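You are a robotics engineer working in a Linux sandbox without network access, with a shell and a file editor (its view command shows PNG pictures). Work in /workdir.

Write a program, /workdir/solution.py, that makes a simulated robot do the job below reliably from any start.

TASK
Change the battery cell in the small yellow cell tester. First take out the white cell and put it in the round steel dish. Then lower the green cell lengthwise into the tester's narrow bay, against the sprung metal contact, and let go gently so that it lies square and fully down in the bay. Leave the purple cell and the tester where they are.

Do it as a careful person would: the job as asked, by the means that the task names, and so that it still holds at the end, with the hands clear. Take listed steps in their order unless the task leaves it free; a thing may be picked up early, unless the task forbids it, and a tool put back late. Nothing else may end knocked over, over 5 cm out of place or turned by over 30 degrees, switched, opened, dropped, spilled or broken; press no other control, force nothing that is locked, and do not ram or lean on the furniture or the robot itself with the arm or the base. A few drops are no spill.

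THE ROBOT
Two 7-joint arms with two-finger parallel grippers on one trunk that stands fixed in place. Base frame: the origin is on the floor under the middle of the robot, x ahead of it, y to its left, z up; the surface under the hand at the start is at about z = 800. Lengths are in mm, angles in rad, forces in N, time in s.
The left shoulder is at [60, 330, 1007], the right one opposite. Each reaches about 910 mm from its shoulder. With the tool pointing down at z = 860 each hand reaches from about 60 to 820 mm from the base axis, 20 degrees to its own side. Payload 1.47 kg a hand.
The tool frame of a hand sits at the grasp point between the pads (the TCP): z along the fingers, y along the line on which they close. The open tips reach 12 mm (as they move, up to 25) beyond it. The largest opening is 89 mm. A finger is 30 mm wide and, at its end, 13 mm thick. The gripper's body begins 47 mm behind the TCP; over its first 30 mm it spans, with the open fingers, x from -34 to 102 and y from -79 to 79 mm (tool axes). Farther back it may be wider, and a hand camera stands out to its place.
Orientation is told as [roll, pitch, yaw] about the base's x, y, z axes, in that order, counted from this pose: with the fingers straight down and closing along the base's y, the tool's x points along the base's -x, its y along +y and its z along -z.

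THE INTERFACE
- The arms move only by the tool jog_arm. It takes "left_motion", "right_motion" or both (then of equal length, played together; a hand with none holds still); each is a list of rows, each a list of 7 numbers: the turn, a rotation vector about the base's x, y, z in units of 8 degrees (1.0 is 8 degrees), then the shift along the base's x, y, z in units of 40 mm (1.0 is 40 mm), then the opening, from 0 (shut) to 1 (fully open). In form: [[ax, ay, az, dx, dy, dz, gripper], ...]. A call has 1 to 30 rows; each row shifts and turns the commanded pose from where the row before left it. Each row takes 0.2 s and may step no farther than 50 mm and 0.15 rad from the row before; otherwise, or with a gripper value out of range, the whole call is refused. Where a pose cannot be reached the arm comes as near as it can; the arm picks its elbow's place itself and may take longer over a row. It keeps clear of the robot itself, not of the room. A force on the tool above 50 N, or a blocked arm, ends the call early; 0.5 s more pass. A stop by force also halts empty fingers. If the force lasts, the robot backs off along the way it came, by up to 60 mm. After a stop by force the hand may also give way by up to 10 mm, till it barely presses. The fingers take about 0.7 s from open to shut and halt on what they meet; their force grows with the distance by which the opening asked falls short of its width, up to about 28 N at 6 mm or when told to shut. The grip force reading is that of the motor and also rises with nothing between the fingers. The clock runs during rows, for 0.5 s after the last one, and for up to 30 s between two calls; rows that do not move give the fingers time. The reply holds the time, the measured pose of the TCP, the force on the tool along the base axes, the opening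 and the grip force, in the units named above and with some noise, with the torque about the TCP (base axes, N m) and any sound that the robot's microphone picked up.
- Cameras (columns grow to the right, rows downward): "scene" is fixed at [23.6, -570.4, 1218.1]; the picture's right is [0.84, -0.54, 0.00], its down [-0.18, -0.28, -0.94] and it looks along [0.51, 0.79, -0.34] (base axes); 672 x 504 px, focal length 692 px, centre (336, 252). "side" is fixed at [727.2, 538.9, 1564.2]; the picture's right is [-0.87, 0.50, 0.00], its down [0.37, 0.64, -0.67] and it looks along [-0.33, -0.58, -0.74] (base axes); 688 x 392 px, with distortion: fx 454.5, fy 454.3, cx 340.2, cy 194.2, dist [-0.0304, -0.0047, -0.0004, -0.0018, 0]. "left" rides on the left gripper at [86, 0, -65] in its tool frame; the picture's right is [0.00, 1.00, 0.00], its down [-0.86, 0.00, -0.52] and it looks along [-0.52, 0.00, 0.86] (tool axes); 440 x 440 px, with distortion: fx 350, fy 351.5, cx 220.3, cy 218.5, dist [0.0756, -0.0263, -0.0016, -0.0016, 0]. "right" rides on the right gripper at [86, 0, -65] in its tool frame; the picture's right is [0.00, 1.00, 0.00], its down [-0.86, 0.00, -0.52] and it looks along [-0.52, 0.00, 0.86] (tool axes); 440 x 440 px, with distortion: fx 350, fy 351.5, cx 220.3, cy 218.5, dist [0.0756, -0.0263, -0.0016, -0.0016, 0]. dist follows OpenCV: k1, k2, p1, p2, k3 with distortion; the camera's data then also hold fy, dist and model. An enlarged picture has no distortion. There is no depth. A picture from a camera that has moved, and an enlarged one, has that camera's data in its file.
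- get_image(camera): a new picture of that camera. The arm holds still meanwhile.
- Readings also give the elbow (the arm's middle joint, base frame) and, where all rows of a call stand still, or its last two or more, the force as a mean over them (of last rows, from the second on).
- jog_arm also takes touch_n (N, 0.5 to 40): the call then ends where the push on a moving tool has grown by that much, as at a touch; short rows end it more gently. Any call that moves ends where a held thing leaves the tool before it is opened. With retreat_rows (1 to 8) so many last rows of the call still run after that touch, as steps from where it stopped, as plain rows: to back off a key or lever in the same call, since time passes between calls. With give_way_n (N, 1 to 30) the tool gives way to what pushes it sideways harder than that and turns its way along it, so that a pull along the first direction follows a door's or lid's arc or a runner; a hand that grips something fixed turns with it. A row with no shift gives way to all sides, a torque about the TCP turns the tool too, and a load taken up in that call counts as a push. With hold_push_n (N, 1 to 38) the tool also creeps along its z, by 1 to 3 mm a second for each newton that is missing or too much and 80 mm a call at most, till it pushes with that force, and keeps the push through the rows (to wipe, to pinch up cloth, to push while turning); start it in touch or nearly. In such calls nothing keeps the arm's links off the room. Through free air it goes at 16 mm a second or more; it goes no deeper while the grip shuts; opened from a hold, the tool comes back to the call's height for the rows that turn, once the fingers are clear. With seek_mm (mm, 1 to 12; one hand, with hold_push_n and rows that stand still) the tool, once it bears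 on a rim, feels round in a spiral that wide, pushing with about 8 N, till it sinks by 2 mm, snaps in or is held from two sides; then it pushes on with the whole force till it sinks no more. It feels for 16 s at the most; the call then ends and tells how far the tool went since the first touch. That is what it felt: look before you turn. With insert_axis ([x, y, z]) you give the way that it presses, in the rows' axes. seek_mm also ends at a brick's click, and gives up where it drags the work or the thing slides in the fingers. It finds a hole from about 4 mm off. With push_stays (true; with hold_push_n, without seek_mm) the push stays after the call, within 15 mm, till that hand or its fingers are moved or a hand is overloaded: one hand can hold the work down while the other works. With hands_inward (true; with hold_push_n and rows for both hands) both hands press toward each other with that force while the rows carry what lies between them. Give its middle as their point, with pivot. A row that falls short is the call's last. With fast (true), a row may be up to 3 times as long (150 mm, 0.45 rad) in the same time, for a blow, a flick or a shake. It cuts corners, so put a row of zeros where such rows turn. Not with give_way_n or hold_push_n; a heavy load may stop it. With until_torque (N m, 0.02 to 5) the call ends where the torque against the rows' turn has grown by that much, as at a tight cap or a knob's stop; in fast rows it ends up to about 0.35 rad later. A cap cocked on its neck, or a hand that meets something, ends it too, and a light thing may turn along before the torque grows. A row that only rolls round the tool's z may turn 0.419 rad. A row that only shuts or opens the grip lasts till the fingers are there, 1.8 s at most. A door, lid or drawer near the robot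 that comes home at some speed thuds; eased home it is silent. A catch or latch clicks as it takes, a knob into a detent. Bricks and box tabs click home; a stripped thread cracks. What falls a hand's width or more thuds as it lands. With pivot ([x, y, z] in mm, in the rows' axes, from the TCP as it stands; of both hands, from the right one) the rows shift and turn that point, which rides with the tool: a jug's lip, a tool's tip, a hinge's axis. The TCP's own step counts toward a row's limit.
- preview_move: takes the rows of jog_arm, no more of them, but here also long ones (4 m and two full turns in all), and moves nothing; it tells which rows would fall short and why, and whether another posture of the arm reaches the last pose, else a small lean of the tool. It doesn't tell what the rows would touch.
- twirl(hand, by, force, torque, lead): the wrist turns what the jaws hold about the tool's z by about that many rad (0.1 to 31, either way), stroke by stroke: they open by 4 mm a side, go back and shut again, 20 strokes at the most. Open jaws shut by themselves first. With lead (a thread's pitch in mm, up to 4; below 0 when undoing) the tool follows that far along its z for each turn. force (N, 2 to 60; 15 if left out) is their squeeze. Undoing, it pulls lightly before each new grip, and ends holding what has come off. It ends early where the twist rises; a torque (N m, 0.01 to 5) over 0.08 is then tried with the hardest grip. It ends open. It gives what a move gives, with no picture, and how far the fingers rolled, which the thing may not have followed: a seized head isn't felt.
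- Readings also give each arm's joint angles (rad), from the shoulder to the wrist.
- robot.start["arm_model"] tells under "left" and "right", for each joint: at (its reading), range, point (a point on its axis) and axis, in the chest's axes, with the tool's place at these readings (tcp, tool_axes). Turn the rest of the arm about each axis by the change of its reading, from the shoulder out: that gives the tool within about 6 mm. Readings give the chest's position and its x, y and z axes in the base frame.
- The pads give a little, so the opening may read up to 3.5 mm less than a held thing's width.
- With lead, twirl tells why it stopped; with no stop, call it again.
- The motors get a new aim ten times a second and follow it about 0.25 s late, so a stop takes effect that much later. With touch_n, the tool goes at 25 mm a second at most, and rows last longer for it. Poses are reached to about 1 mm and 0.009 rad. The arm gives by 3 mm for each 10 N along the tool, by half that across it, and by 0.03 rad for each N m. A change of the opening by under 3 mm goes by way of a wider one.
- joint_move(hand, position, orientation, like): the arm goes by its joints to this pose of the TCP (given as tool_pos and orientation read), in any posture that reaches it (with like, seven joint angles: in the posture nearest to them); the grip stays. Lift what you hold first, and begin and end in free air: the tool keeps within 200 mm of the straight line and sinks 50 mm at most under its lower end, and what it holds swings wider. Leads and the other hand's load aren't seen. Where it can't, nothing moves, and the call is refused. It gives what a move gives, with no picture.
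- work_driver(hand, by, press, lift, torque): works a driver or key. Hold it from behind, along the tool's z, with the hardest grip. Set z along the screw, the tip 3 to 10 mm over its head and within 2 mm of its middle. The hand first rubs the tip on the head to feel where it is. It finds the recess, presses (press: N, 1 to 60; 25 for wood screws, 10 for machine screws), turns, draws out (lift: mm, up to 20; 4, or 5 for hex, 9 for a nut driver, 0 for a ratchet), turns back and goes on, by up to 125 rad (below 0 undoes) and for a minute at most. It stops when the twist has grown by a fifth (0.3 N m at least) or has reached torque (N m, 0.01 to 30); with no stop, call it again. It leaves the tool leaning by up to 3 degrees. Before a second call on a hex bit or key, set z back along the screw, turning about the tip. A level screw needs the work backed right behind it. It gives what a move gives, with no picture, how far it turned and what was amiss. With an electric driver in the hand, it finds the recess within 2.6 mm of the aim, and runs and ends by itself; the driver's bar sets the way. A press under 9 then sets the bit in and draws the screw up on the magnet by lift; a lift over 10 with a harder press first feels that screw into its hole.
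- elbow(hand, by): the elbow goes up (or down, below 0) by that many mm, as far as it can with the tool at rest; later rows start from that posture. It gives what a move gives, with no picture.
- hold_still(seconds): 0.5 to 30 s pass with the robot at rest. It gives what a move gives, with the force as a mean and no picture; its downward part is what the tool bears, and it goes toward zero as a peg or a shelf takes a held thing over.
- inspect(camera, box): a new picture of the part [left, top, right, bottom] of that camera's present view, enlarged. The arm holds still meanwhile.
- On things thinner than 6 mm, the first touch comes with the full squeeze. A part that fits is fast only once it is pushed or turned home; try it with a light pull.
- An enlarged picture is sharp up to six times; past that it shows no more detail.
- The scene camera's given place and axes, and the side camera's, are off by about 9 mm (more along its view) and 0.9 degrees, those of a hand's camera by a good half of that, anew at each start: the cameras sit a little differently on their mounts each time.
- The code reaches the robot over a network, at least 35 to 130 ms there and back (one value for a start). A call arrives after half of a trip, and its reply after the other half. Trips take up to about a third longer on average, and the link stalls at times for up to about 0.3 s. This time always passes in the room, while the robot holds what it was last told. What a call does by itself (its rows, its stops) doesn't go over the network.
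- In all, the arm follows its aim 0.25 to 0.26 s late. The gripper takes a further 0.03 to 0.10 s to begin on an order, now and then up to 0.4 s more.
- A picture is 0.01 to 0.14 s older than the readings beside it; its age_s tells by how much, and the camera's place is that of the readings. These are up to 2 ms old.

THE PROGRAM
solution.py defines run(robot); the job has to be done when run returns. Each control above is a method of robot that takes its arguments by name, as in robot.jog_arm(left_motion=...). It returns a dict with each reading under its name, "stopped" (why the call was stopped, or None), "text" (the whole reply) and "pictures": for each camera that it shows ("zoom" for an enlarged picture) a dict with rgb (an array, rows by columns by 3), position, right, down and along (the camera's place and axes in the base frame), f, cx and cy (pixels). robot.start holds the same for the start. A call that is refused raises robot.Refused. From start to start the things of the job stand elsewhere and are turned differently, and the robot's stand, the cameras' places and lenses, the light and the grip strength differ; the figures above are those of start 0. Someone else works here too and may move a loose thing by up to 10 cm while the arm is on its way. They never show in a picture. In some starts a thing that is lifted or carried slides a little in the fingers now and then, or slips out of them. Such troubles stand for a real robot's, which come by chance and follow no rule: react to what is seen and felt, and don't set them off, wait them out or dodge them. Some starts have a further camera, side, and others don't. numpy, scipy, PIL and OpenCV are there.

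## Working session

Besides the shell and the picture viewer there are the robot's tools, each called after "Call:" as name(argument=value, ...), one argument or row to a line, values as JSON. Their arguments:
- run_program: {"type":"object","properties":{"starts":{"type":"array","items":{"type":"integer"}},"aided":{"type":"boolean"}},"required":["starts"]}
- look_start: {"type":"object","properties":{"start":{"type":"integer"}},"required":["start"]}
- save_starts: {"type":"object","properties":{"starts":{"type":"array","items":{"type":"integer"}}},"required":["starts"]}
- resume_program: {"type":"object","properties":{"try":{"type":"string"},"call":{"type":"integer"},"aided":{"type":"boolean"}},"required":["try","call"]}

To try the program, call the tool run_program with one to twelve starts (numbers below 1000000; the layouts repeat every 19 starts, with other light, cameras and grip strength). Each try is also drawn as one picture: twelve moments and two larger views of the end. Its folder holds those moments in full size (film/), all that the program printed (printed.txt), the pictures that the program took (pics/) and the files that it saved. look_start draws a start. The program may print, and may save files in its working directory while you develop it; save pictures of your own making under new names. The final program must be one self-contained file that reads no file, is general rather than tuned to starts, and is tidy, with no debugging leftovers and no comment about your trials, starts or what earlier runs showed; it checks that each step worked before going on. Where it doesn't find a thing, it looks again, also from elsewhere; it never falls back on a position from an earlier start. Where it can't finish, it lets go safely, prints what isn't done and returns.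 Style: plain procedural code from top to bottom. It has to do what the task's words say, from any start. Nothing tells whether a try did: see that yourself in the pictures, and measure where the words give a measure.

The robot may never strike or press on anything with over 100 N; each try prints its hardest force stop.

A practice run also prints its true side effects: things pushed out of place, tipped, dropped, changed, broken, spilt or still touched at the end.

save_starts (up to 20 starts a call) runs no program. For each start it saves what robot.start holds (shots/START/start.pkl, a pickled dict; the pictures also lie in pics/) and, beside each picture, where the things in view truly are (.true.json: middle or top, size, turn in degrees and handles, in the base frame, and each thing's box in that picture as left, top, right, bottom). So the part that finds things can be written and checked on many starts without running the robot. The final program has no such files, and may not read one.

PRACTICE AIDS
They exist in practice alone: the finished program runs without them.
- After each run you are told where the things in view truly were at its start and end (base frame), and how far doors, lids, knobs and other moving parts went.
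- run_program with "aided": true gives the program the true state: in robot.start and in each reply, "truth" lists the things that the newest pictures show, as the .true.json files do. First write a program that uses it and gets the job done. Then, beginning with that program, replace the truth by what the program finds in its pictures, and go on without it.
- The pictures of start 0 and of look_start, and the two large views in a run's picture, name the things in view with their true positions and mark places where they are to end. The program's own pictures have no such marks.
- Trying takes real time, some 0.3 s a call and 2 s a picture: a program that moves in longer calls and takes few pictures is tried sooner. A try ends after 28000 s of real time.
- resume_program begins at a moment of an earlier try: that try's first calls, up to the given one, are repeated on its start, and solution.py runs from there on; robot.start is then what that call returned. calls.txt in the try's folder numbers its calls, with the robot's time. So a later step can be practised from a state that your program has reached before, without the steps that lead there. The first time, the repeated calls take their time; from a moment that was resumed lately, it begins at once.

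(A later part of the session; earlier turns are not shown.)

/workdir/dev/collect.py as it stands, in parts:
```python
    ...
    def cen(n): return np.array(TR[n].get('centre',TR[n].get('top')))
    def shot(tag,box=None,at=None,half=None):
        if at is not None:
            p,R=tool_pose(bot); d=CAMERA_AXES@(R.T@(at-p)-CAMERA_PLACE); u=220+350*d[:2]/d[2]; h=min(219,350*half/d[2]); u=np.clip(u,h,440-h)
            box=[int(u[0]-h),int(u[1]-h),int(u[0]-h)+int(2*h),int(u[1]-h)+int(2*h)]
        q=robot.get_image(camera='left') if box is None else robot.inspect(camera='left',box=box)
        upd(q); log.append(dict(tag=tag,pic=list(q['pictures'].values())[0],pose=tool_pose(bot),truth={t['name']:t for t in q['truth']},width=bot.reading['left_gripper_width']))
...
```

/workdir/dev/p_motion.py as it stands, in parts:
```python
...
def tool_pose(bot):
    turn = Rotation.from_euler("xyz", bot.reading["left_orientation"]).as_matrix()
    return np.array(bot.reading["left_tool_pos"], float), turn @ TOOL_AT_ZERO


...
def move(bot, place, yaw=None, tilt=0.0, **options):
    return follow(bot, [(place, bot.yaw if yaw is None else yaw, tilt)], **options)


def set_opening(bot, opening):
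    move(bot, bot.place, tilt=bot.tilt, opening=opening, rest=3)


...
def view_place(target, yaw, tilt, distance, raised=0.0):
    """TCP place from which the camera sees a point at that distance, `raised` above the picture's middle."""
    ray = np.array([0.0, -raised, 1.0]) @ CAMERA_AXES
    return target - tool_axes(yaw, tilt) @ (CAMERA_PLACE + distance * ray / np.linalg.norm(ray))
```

```bash
cd /workdir && cat dev/p_motion.py && cat dev/collect.py && ls runs dev
```

```text
from types import SimpleNamespace

import cv2
import numpy as np
from scipy.ndimage import map_coordinates
from scipy.optimize import least_squares
from scipy.spatial.transform import Rotation

# Hand: tool axes at zero orientation, nominal camera mount, fingertips.
TOOL_AT_ZERO = np.diag([-1.0, 1.0, -1.0])
CAMERA_PLACE = np.array([86.5, 0.0, -65.5])
CAMERA_AXES = np.array([[0, 1, 0], [-0.856, 0, -0.517], [-0.517, 0, 0.856]])
FULL_OPENING = 89.0
TIP = 25.3
UP = np.array([0.0, 0.0, 1.0])


def tool_axes(yaw, tilt=0.0):
    """Tool axes (columns) for a yaw and a tilt in degrees; a tilt below 0 lowers the camera's side."""
    return Rotation.from_euler("yz", [tilt, yaw], degrees=True).as_matrix() @ TOOL_AT_ZERO


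def tool_pose(bot):
    turn = Rotation.from_euler("xyz", bot.reading["left_orientation"]).as_matrix()
    return np.array(bot.reading["left_tool_pos"], float), turn @ TOOL_AT_ZERO


def follow(bot, waypoints, step=30.0, opening=None, rest=2, **options):
    """Take the left hand through (place, yaw, tilt) waypoints; True if nothing stopped it."""
    if opening is not None:
        bot.opening = opening
    grip = bot.opening / FULL_OPENING
    poses = [(bot.place, bot.yaw, bot.tilt)]
    for place, yaw, tilt in waypoints:
        p0, yaw0, tilt0 = poses[-1]
        place = np.array(place, float)
        turn = np.hypot(yaw - yaw0, tilt - tilt0)
        count = int(max(1, np.ceil(np.linalg.norm(place - p0) / step), np.ceil(turn / 7.5)))
        for k in np.arange(1, count + 1) / count:
            poses.append((p0 + k * (place - p0), yaw0 + k * (yaw - yaw0), tilt0 + k * (tilt - tilt0)))
    poses = poses[1:] + poses[-1:] * rest
    for first in range(0, len(poses), 30):
        rows = []
        start_axes = bot.axes
        for place, yaw, tilt in poses[first:first + 30]:
            axes = tool_axes(yaw, tilt)
            turn = Rotation.from_matrix(axes @ bot.axes.T).as_rotvec(degrees=True)
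            rows.append(np.r_[turn / 8, (place - bot.place) / 40, grip].round(6).tolist())
            bot.place, bot.axes, bot.yaw, bot.tilt = place, axes, yaw, tilt
        bot.reading = bot.robot.jog_arm(left_motion=rows, **options)
        place, axes = tool_pose(bot)
        if bot.reading["stopped"] or np.linalg.norm(place - bot.place) > 6:
            bot.place = place
            if np.abs(bot.axes - start_axes).max() > 0.02:
                _, bot.tilt, yaw = Rotation.from_matrix(axes @ TOOL_AT_ZERO).as_euler("xyz", degrees=True)
                bot.yaw += (yaw - bot.yaw + 180) % 360 - 180
                bot.axes = axes
            return False
    if rest and np.linalg.norm(bot.reading["left_ft_force"]) < 1.5:
        bot.place = bot.place + 0.3 * (place - bot.place)
        miss = Rotation.from_matrix(axes @ bot.axes.T).as_rotvec()
        bot.axes = Rotation.from_rotvec(0.2 * miss).as_matrix() @ bot.axes
    return True


def move(bot, place, yaw=None, tilt=0.0, **options):
    return follow(bot, [(place, bot.yaw if yaw is None else yaw, tilt)], **options)


def set_opening(bot, opening):
    move(bot, bot.place, tilt=bot.tilt, opening=opening, rest=3)


def trim(bot, place, across, height):
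    """Nudge the hand, which moves in steps of about 1 mm, until it reads this close to a place."""
    for _ in range(8):
        miss = place - tool_pose(bot)[0]
        if np.hypot(*miss[:2]) <= across and abs(miss[2]) <= height:
            return
        move(bot, bot.place + 0.5 * miss, tilt=bot.tilt, rest=0)


def view_place(target, yaw, tilt, distance, raised=0.0):
    """TCP place from which the camera sees a point at that distance, `raised` above the picture's middle."""
    ray = np.array([0.0, -raised, 1.0]) @ CAMERA_AXES
    return target - tool_axes(yaw, tilt) @ (CAMERA_PLACE + distance * ray / np.linalg.norm(ray))
import pickle
def project(c,P):
    d=np.atleast_2d(P)-c['position']; return np.stack([c['f']*(d@c['right'])/(d@c['along'])+c['cx'],c['f']*(d@c['down'])/(d@c['along'])+c['cy']],1)
def run(robot):
    r=robot.start
    bot=SimpleNamespace(robot=robot,reading=r,yaw=0.,tilt=0.,opening=89.)
    bot.place,bot.axes=tool_pose(bot)
    log=[]; TR={}
    def upd(q):
        for t in q.get('truth',[]): TR[t['name']]=t
    upd(r)
    def cen(n): return np.array(TR[n].get('centre',TR[n].get('top')))
    def shot(tag,box=None,at=None,half=None):
        if at is not None:
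            p,R=tool_pose(bot); d=CAMERA_AXES@(R.T@(at-p)-CAMERA_PLACE); u=220+350*d[:2]/d[2]; h=min(219,350*half/d[2]); u=np.clip(u,h,440-h)
            box=[int(u[0]-h),int(u[1]-h),int(u[0]-h)+int(2*h),int(u[1]-h)+int(2*h)]
        q=robot.get_image(camera='left') if box is None else robot.inspect(camera='left',box=box)
        upd(q); log.append(dict(tag=tag,pic=list(q['pictures'].values())[0],pose=tool_pose(bot),truth={t['name']:t for t in q['truth']},width=bot.reading['left_gripper_width']))
    def inhand(tag,n):
        shot(tag,[110,180,330,400]); p,R=tool_pose(bot)
        print(tag,'rel',np.round(R.T@(cen(n)-p)).tolist(),'w',bot.reading['left_gripper_width'],'t',bot.reading['time_s'],(bot.reading['stopped'] or '')[:150])
        return bot.reading['left_gripper_width']>8
    d=(np.array([330,-380,1100])-r['right_tool_pos'])/12/40
    robot.jog_arm(right_motion=[[0,0,0,*d,1]]*12)
    move(bot,view_place(np.array([540,50,800]),10,12,380),10,12); shot('survey')
    T=cen('tester bay')+[-9,-1.5,2]
    for v in [(10,0,280),(10,-12,170),(140,-8,170),(90,25,170),(90,0,160)]:
        if not move(bot,view_place(T,*v),v[0],v[1]): print('short',v,bot.reading['text'][:0],bot.reading['stopped'])
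        shot('cal',at=T,half=62)
    def pick(n,tag):
        for k in range(4):
            c=cen(n)+[0,0,.1]; yaw=(TR[n]['yaw']+180)%360
            move(bot,np.r_[bot.place[:2],max(900,bot.place[2])],opening=30.)
            move(bot,view_place(c,yaw,0,165),yaw); shot(tag+'_above',at=c,half=62)
            if np.linalg.norm(cen(n)-c)>5: print('MOVED before',n,c,cen(n)); continue
            g=c+[0,0,TIP-2.8]
            move(bot,g+[0,0,25],step=15); shot(tag+'_hover',[90,100,350,360])
            if np.linalg.norm(cen(n)-c)>5: print('MOVED hover',n,c,cen(n)); continue
            ok=move(bot,g+[0,0,.5],step=4,touch_n=2.5); trim(bot,g,1,.4)
            shot(tag+'_down',[110,180,330,400])
            if np.linalg.norm(cen(n)-c)>5: print('MOVED down',n,c,cen(n)); continue
            set_opening(bot,0.); print('  touch' if not ok else '','z',round(tool_pose(bot)[0][2]-c[2],1),end=' ')
            if not inhand(tag+'_shut',n): continue
            move(bot,np.r_[g[:2],885],step=10)
            if inhand(tag+'_lifted',n): return True
            robot.hold_still(seconds=2); shot('lost')
    W,G='white battery cell','green battery cell'
    for k in range(3):
        if np.linalg.norm((cen(W)-cen('dish'))[:2])<60: break
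        pick(W,'white'); D=cen('dish')
        move(bot,view_place(D,90,0,250),90,step=20); shot('dish_held')
        if not inhand('white_carried',W): robot.hold_still(seconds=2); shot('lost'); print('LOST',cen(W)); continue
        if np.linalg.norm(cen('dish')-D)>5: print('MOVED dish',D,cen('dish'))
        D=cen('dish'); move(bot,D+[0,0,75],step=15); shot('dish_low')
        if np.linalg.norm(cen('dish')-D)>5: print('MOVED dish low',D,cen('dish')); D=cen('dish'); move(bot,D+[0,0,75],step=15)
        move(bot,D+[0,0,22],step=4,touch_n=2); inhand('white_set',W)
        set_opening(bot,30.); move(bot,D+[0,0,75],step=15); move(bot,view_place(D,90,0,230)); shot('dish_done')
    for k in range(3):
        pick(G,'green'); B=cen('tester bay'); B[1]=round((B[1]-21.5)/50)*50+21.5 if abs((B[1]-21.5+25)%50-25)<1.1 else B[1]
        move(bot,B+[0,15,75],90,step=20)
        shot('tester_held',at=B+[-9,0,0],half=62)
        if not inhand('green_carried',G): robot.hold_still(seconds=2); shot('lost'); print('LOST',cen(G)); continue
        p,R=tool_pose(bot); a,_,b=R.T@(cen(G)-p)
        if abs(a)<1.2 and abs(b-22.5)<1.2: a,b=0,22.5
        def at(gap,h,th): return (B+[.2,-27.2+gap,h]-tool_axes(90,-th)@[a+25.2,0,b],90,-th)
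        follow(bot,[at(3.5,25,18)],step=10); inhand('green_tilted',G)
        ok=follow(bot,[at(3.5,10,18),at(0.3,10,18)],step=3,touch_n=4)
        ok2=follow(bot,[at(0,10,16),at(-.4,9.8,14),at(-.8,9.5,12),at(-.8,9.3,10),at(-.6,9.1,8),at(0,9,6),at(.4,8.8,4),at(.6,8.6,2),at(.6,8.5,0)],step=3,touch_n=6)
        ok3=follow(bot,[at(.6,2,0)],step=.7,touch_n=3); print(ok,ok2,ok3,'z',tool_pose(bot)[0][2],end=' ')
        inhand('green_set',G)
        set_opening(bot,22.); move(bot,bot.place+[0,0,40],step=8)
        move(bot,view_place(B,90,0,160),opening=89.); shot('check1',at=B+[-9,0,0],half=62)
        move(bot,view_place(B,10,-12,170),10,-12); shot('check2',at=B+[-9,0,0],half=62)
        if abs(cen(G)[2]-823)<1 and np.linalg.norm(cen(G)-B)<10: break
    print('END',cen(W)-cen('dish'),cen(G)-cen('tester bay'),TR[G]['yaw'],cen('tester bay'))
    pickle.dump(log,open('log.pkl','wb'))
dev:
ba0.py
ba1.py
ba2.py
ba3.py
ba4.py
collect.py
lib0.py
lib1.py
p_motion.py
simcal.py
tile.py

runs:
002_start0
003_start0
004_start0
005_start0
006_start0
007_start0
008_start1
008_start2
008_start3
008_start4
008_start5
008_start6
```

```bash
cd /workdir && python3 -c "
import pickle,numpy as np
np.set_printoptions(precision=2,suppress=True,linewidth=200)
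for n in range(19):
    s=pickle.load(open(f'shots/{n}/start.pkl','rb'))
    print(n,np.array(s['left_tool_pos']),np.array(s['left_orientation']),np.array(s['left_joint angles']),np.array(s['right_tool_pos']),np.array(s['right_joint angles']),list(s['pictures']))
print(s.keys())
for j in s['arm_model']['left']['joints'] if 'joints' in s['arm_model']['left'] else [s['arm_model']['left']]: print(j)
"; cat runs/008_start6/calls.txt | head -40
```

```text
0 [ 405.   302.9 1084.6] [0. 0. 0.] [ 0.82 -0.55 -0.55  2.12 -0.28  1.5  -2.78] [ 384.7  -73.8 1132.5] [ 0.65 -0.2   0.02  1.77  0.    1.56 -2.48] ['scene', 'right', 'left', 'side']
1 [ 357.2  294.5 1138. ] [0. 0. 0.] [ 0.83 -0.66 -0.44  2.05 -0.26  1.7  -2.7 ] [ 385.9  -66.6 1085. ] [ 0.62 -0.2   0.05  1.92  0.01  1.43 -2.47] ['scene', 'right', 'left', 'side']
2 [ 363.8  286.3 1100.8] [0. 0. 0.] [ 0.64 -0.62 -0.34  2.17 -0.19  1.56 -2.78] [ 391.6  -13.2 1131.6] [ 0.67 -0.04  0.09  1.62  0.    1.57 -2.38] ['scene', 'right', 'left', 'side']
3 [ 409.3  215.9 1051.4] [0. 0. 0.] [ 1.36 -0.6  -0.79  2.15 -0.42  1.45 -2.43] [ 381.9  -86.5 1105.7] [ 0.77 -0.25 -0.11  1.9  -0.03  1.49 -2.47] ['scene', 'right', 'left', 'side']
4 [ 340.3  193.5 1118.6] [0. 0. 0.] [ 1.11 -0.62 -0.43  2.09 -0.25  1.62 -2.4 ] [ 374.6 -114.8 1092.6] [ 0.96 -0.34 -0.29  2.01 -0.1   1.46 -2.45] ['scene', 'right', 'left', 'side']
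5 [ 387.2  252.9 1080.1] [ 0. -0.  0.] [ 1.44 -0.82 -0.78  2.13 -0.54  1.65 -2.34] [ 381.8  -86.8 1146.1] [ 0.75 -0.22 -0.09  1.76 -0.02  1.6  -2.48] ['scene', 'right', 'left', 'side']
6 [ 420.5  334.3 1118.5] [0. 0. 0.] [-1.1  -0.6   0.75  1.96  0.4   1.64  2.72] [ 483.   -83.4 1082.2] [ 0.37  0.04  0.17  1.67 -0.01  1.44 -2.61] ['scene', 'right', 'left', 'side']
7 [ 396.1  239.7 1093.3] [ 0. -0.  0.] [ 1.46 -0.75 -0.79  2.07 -0.51  1.64 -2.35] [ 372.1 -121.7 1075.2] [ 1.01 -0.38 -0.34  2.08 -0.13  1.42 -2.43] ['scene', 'right', 'left', 'side']
8 [ 327.3  214.9 1125.7] [0. 0. 0.] [ 1.15 -0.71 -0.45  2.11 -0.29  1.68 -2.38] [ 388.9  -46.1 1084.8] [ 0.65 -0.15  0.06  1.86  0.01  1.43 -2.44] ['scene', 'right', 'left', 'side']
9 [ 469.8  306.1 1040.9] [0. 0. 0.] [ 1.21 -0.46 -0.95  2.06 -0.37  1.38 -2.76] [ 378.2 -101.1 1084.7] [ 0.93 -0.3  -0.26  2.   -0.08  1.43 -2.45] ['scene', 'right', 'left', 'side']
10 [ 408.   218.8 1054.7] [0. 0. 0.] [ 0.96 -0.46 -0.52  2.16 -0.23  1.39 -2.62] [ 459.3  -56.8 1045.3] [ 0.51  0.01  0.09  1.8  -0.    1.33 -2.54] ['scene', 'right', 'left', 'side']
11 [ 417.5  200.  1053.5] [0. 0. 0.] [ 1.48 -0.59 -0.86  2.11 -0.44  1.46 -2.38] [ 368.1 -133.3 1134.6] [ 1.02 -0.38 -0.34  1.91 -0.12  1.59 -2.45] ['scene', 'right', 'left', 'side']
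12 [ 411.   213.  1049.7] [0. 0. 0.] [ 1.36 -0.59 -0.8   2.15 -0.41  1.44 -2.43] [ 373.7 -117.1 1138.8] [ 0.97 -0.32 -0.29  1.86 -0.09  1.59 -2.45] ['scene', 'right', 'left', 'side']
13 [ 351.6  300.8 1108.4] [0. 0. 0.] [ 0.91 -0.74 -0.5   2.16 -0.33  1.66 -2.64] [ 382.3  -84.9 1076.2] [ 0.8  -0.25 -0.13  1.99 -0.03  1.4  -2.46] ['scene', 'right', 'left', 'side']
14 [ 342.1  190.4 1107.2] [0. 0. 0.] [ 1.06 -0.61 -0.41  2.13 -0.23  1.58 -2.43] [ 378.4 -101.1 1142.9] [ 0.78 -0.26 -0.12  1.8  -0.03  1.59 -2.48] ['scene', 'right', 'left', 'side']
15 [ 333.8  204.4 1117.6] [0. 0. 0.] [ 1.17 -0.68 -0.47  2.12 -0.29  1.65 -2.37] [ 382.8  -81.9 1074.5] [ 0.77 -0.24 -0.1   1.99 -0.02  1.4  -2.46] ['scene', 'right', 'left', 'side']
16 [ 338.9  196.1 1125.1] [0. 0. 0.] [ 1.19 -0.65 -0.47  2.08 -0.28  1.66 -2.37] [ 375.4 -111.1 1069.5] [ 0.94 -0.34 -0.28  2.07 -0.09  1.4  -2.45] ['scene', 'right', 'left', 'side']
17 [ 390.6  248.2 1063.1] [0. 0. 0.] [ 0.91 -0.56 -0.5   2.2  -0.26  1.44 -2.64] [ 386.1  -65.8 1128.1] [ 0.61 -0.18  0.06  1.77  0.01  1.55 -2.47] ['scene', 'right', 'left', 'side']
18 [ 323.   221.5 1148. ] [0. 0. 0.] [ 1.17 -0.71 -0.45  2.04 -0.29  1.75 -2.38] [ 388.4  -50.  1094.8] [ 0.63 -0.15  0.07  1.84  0.01  1.45 -2.44] ['scene', 'right', 'left', 'side']
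dict_keys(['stopped', 'text', 'time_s', 'left_tool_pos', 'left_orientation', 'left_ft_force', 'left_moment', 'left_gripper_width', 'left_grasp_force', 'left_joint angles', 'left_elbow', 'right_tool_pos', 'right_orientation', 'right_ft_force', 'right_moment', 'right_gripper_width', 'right_grasp_force', 'right_joint angles', 'right_elbow', 'chest position', 'chest axes', 'pictures', 'arm_model'])
{'at': [1.16955, -0.71401, -0.44715, 2.04291, -0.29217, 1.75388, -2.37469], 'range': [[-3.05433, 3.05433], [-2.02458, 2.05949], [-3.05433, 3.05433], [-0.05236, 3.15905], [-3.05433, 3.05433], [-1.65806, 3.10669], [-3.05433, 3.05433]], 'point': [[60.0, 330.0, 0.0], [60.0, 330.0, 0.0], [-14.9, 506.6, 221.4], [19.9, 482.6, 252.4], [268.1, 274.3, 387.8], [268.1, 274.3, 387.8], [322.9, 221.5, 290.8]], 'axis': [[0.0, 0.0, -1.0], [0.9206, 0.3905, 0.0], [0.2558, -0.6029, -0.7557], [0.7024, 0.653, -0.2832], [-0.7079, 0.6824, -0.1822], [0.6941, 0.7199, 0.0], [-0.0001, 0.0001, 1.0]], 'slides': [False, False, False, False, False, False, False], 'tcp': [322.9, 221.5, 141.0], 'tool_axes': [[-1.0, 0.0001, -0.0001], [0.0001, 1.0, -0.0001], [0.0001, -0.0001, -1.0]]}
1 3.0 s jog_arm
2 5.9 s jog_arm
3 6.0 s get_image
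4 8.6 s jog_arm
5 8.7 s inspect
6 10.5 s jog_arm
7 10.6 s inspect
8 11.6 s jog_arm
9 11.7 s inspect
10 12.5 s jog_arm
11 12.6 s inspect
12 13.4 s jog_arm
13 13.5 s inspect
14 14.8 s jog_arm
15 15.5 s jog_arm
16 15.6 s inspect
17 16.4 s jog_arm
18 16.5 s inspect
19 17.6 s jog_arm
20 18.3 s jog_arm
21 19.1 s jog_arm
22 19.9 s jog_arm
23 20.7 s jog_arm
24 21.5 s jog_arm
25 22.3 s jog_arm
26 23.1 s jog_arm
27 23.9 s jog_arm
28 24.0 s inspect
29 25.8 s jog_arm
30 25.9 s inspect
31 26.7 s jog_arm
32 27.5 s jog_arm
33 27.6 s inspect
34 28.4 s jog_arm
35 28.5 s inspect
36 29.3 s jog_arm
37 30.1 s jog_arm
38 30.9 s jog_arm
39 31.7 s jog_arm
40 32.5 s jog_arm
```

```bash
cd /workdir && cat > dev/exp_reach.py <<'EOF'
def run(robot):
    r=robot.start
    bot=SimpleNamespace(robot=robot,reading=r,yaw=0.,tilt=0.,opening=89.)
    d=(np.array([330,-380,1100])-r['right_tool_pos'])/12/40
    robot.jog_arm(right_motion=[[0,0,0,*d,1]]*12)
    p=view_place(np.array([540,50,800]),10,12,380)
    bot.reading=robot.joint_move(hand='left',position=p.tolist(),orientation=[0,np.radians(12),np.radians(10)],like=[1.2,-0.5,-0.6,2.0,-0.3,1.5,-2.2])
    print(p,bot.reading['text'][:900])
    bot.place,bot.axes=tool_pose(bot); bot.yaw=10; bot.tilt=12
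    q=robot.inspect(camera='left',box=[0,0,440,440]); z=q['pictures']['zoom']; print(z['rgb'].shape,z['f'],z['cx'],z['cy'])
    for P in [(640,185,880),(470,40,880),(700,260,900)]:
        move(bot,P,90); print(P,bot.reading['left_joint angles'],bot.reading['left_elbow'])
        for dy in (-150,270):
            q=robot.preview_move(left_motion=[[0,0,np.sign(dy)*10/8,0,0,0,1]]*(abs(dy)//10))
            print({k:v for k,v in q.items() if k not in('truth',)})
EOF
cat dev/p_motion.py dev/exp_reach.py > solution.py
```

```text
(no output)
```

Call:
run_program(
  starts=[6],
)

```text
start 6: the program ran to its end; ended at 19 s after 12 calls; force stops 0; side effects: none; picture: runs/009_start6/film.png
truly, at the start (base frame, mm): white battery cell middle [739.0, 221.0, 823.0], turned -90.0 degrees; dish top [528.0, -62.0, 814.0], turned -26.0 degrees; green battery cell middle [629.0, 185.0, 807.0], turned -170.0 degrees; tester bay top [719.0, 221.0, 816.0], turned -90.0 degrees; steel parts dish middle [528.0, -62.0, 821.0], turned -26.0 degrees; kitchen scale tare button middle [564.0, 435.0, 819.0], slid to -0.0 (shut 0.0, open 2.0); lab beaker middle [760.0, -45.0, 847.0], turned -90.0 degrees; purple battery cell middle [709.0, 100.0, 807.0], turned -90.0 degrees; grey resin ball cup middle [670.0, 320.0, 806.0], turned -90.0 degrees; kitchen scale middle [650.0, 490.0, 809.0], turned -90.0 degrees; cell tester key middle [688.0, 192.0, 818.0], slid to -0.0 (shut 0.0, open 2.0); sprung contact middle [719.0, 245.0, 824.0], slid to -0.0 (shut 0.0, open 5.0); cell tester middle [710.0, 220.0, 814.0], turned -90.0 degrees
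truly, at the end (base frame, mm): white battery cell middle [739.0, 221.0, 823.0], turned -90.0 degrees; dish top [528.0, -62.0, 814.0], turned -26.0 degrees; green battery cell middle [629.0, 185.0, 807.0], turned -170.0 degrees; tester bay top [719.0, 221.0, 816.0], turned -90.0 degrees; sprung contact middle [719.0, 245.0, 824.0], slid to -0.0 (shut 0.0, open 5.0); cell tester middle [710.0, 220.0, 814.0], turned -90.0 degrees; cell tester key middle [688.0, 192.0, 818.0], slid to -0.0 (shut 0.0, open 2.0); grey resin ball cup middle [670.0, 320.0, 806.0], turned -90.0 degrees; white resin ball cup middle [750.0, 330.0, 806.0], turned -90.0 degrees; curing time dial middle [822.0, 365.0, 826.0], turned to 0.0 degrees (shut 0.0, open 180.0); purple battery cell middle [709.0, 100.0, 807.0], turned -90.0 degrees; curing box start key middle [828.0, 420.0, 825.0], slid to -0.0 (shut 0.0, open 2.0); kitchen scale tare button middle [564.0, 435.0, 819.0], slid to -0.0 (shut 0.0, open 2.0); ultrasonic bath start key middle [868.0, 90.0, 867.0], slid to -0.0 (shut 0.0, open 2.0); kitchen scale middle [650.0, 490.0, 809.0], turned -90.0 degrees; ultrasonic bath middle [930.0, 130.0, 860.0], turned -90.0 degrees
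truly, parts that move: kitchen scale tare button slides from 0 (shut) to 2 (open) mm: -0 at the start, -0 to -0 on the way, -0 at the end; cell tester key slides from 0 (shut) to 2 (open) mm: -0 at the start, -0 to -0 on the way, -0 at the end; sprung contact slides from 0 (shut) to 5 (open) mm: -0 at the start, -0 to -0 on the way, -0 at the end; ultrasonic bath start key slides from 0 (shut) to 2 (open) mm: -0 at the start, -0 to -0 on the way, -0 at the end; curing time dial turns from 0 (shut) to 180 (open) degrees: 0 at the start, 0 to 0 on the way, 0 at the end; curing box start key slides from 0 (shut) to 2 (open) mm: -0 at the start, -0 to -0 on the way, -0 at the end
[ 487.26920309   40.70213779 1076.9606656 ] time_s: 9.5
left_tool_pos: [487.2, 40.7, 1076.3]
left_orientation: [0.007, 0.208, 0.18]
left_ft_force: [-0.1, -0.8, 0.2]
left_moment: [-0.01, 0.01, 0.0]
left_gripper_width: 88.9
left_grasp_force: 0.2
left_joint angles: [0.431, 0.288, 0.126, 1.346, 0.099, 1.67, -2.407]
left_elbow: [175.9, 267.8, 1273.2]
right_tool_pos: [329.9, -380.1, 1101.4]
right_orientation: [0.0, 0.0, 0.0]
right_ft_force: [-0.2, 0.9, -0.4]
right_moment: [-0.02, 0.03, 0.01]
right_gripper_width: 88.5
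right_grasp_force: 0.0
right_joint angles: [0.476, -0.77, -0.401, 2.231, -0.276, 1.637, -2.979]
right_elbow: [-80.8, -423.3, 1249.8]
chest position: [0.0, -0.0, 1007.0]
chest axes: [[1.0, 0.0, 0.0], [0.0, 1.0, 0.0], [0.0, 0.0, 1.0]]
(440, 440, 3) 358.6 219.6 217.9
(640, 185, 880) [0.405, 0.51, -0.195, 1.613, 0.115, 1.025, -1.407] [237.1, 263.4, 1237.0]
{'stopped': None, 'text': 'left hand would fall short: row 14, 15 (row 14: joint 7 at its end (1 is at the shoulder); short by 0.0 mm and 0.052 rad; another posture of the arm reaches the last pose)', 'left hand would fall short': 'row 14, 15 (row 14: joint 7 at its end (1 is at the shoulder); short by 0.0 mm and 0.052 rad; another posture of the arm reaches the last pose)', 'pictures': {}}
{'stopped': None, 'text': 'every row is in reach', 'every row is in reach': '', 'pictures': {}}
(470, 40, 880) [0.688, 0.202, -0.075, 2.047, 0.019, 0.885, -0.972] [149.1, 265.2, 1283.4]
{'stopped': None, 'text': 'every row is in reach', 'every row is in reach': '', 'pictures': {}}
{'stopped': None, 'text': 'every row is in reach', 'every row is in reach': '', 'pictures': {}}
(700, 260, 900) [0.265, 0.663, -0.229, 1.316, 0.155, 1.173, -1.548] [277.5, 284.4, 1205.6]
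{'stopped': None, 'text': 'left hand would fall short: row 13, 14, 15 (row 13: joint 7 at its end (1 is at the shoulder); short by 0.0 mm and 0.14 rad; another posture of the arm reaches the last pose)', 'left hand would fall short': 'row 13, 14, 15 (row 13: joint 7 at its end (1 is at the shoulder); short by 0.0 mm and 0.14 rad; another posture of the arm reaches the last pose)', 'pictures': {}}
{'stopped': None, 'text': 'every row is in reach', 'every row is in reach': '', 'pictures': {}}
```

```bash
cd /workdir && python3 - <<'EOF'
s=open('dev/collect.py').read()
s=s.replace("""    move(bot,view_place(np.array([540,50,800]),10,12,380),10,12); shot('survey')
""","""    p=view_place(np.array([540,50,800]),10,12,380)
    bot.reading=robot.joint_move(hand='left',position=p.tolist(),orientation=[0,np.radians(12),np.radians(10)],like=[0.6,0.2,-0.1,1.5,0.0,1.6,-2.4])
    bot.place,bot.axes=tool_pose(bot); bot.yaw=10; bot.tilt=12
    shot('survey',[0,0,440,440])
""")
s=s.replace("if not move(bot,view_place(T,*v),v[0],v[1]): print('short',v,bot.reading['text'][:0],bot.reading['stopped'])","if not move(bot,view_place(T,*v),v[0],v[1]): print('short',v,bot.reading['stopped']); return")
s=s.replace("yaw=(TR[n]['yaw']+180)%360","yaw=(TR[n]['yaw']+180+15)%360-15")
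s=s.replace("q=robot.get_image(camera='left') if box is None else robot.inspect(camera='left',box=box)","q=robot.inspect(camera='left',box=box or [0,0,440,440])")
s=s.replace("""        print(tag,'rel',np.round(R.T@(cen(n)-p)).tolist(),'w',bot.reading['left_gripper_width'],'t',bot.reading['time_s'],(bot.reading['stopped'] or '')[:150])
""","""        rel=R.T@(cen(n)-p)
        if np.abs(rel-[0,0,22.5]).max()>1.3 or tag=='green_set': print(tag,'rel',np.round(rel,1).tolist(),'w',bot.reading['left_gripper_width'],'t',bot.reading['time_s'],(bot.reading['stopped'] or '')[:150])
""")
s=s.replace("""set_opening(bot,0.); print('  touch' if not ok else '','z',round(tool_pose(bot)[0][2]-c[2],1),end=' ')""","""set_opening(bot,0.)
            if not ok: print('touch',tag,round(tool_pose(bot)[0][2]-c[2],1))""")
open('dev/collect.py','w').write(s)
EOF
cat dev/p_motion.py dev/collect.py > solution.py
```

```text
(no output)
```

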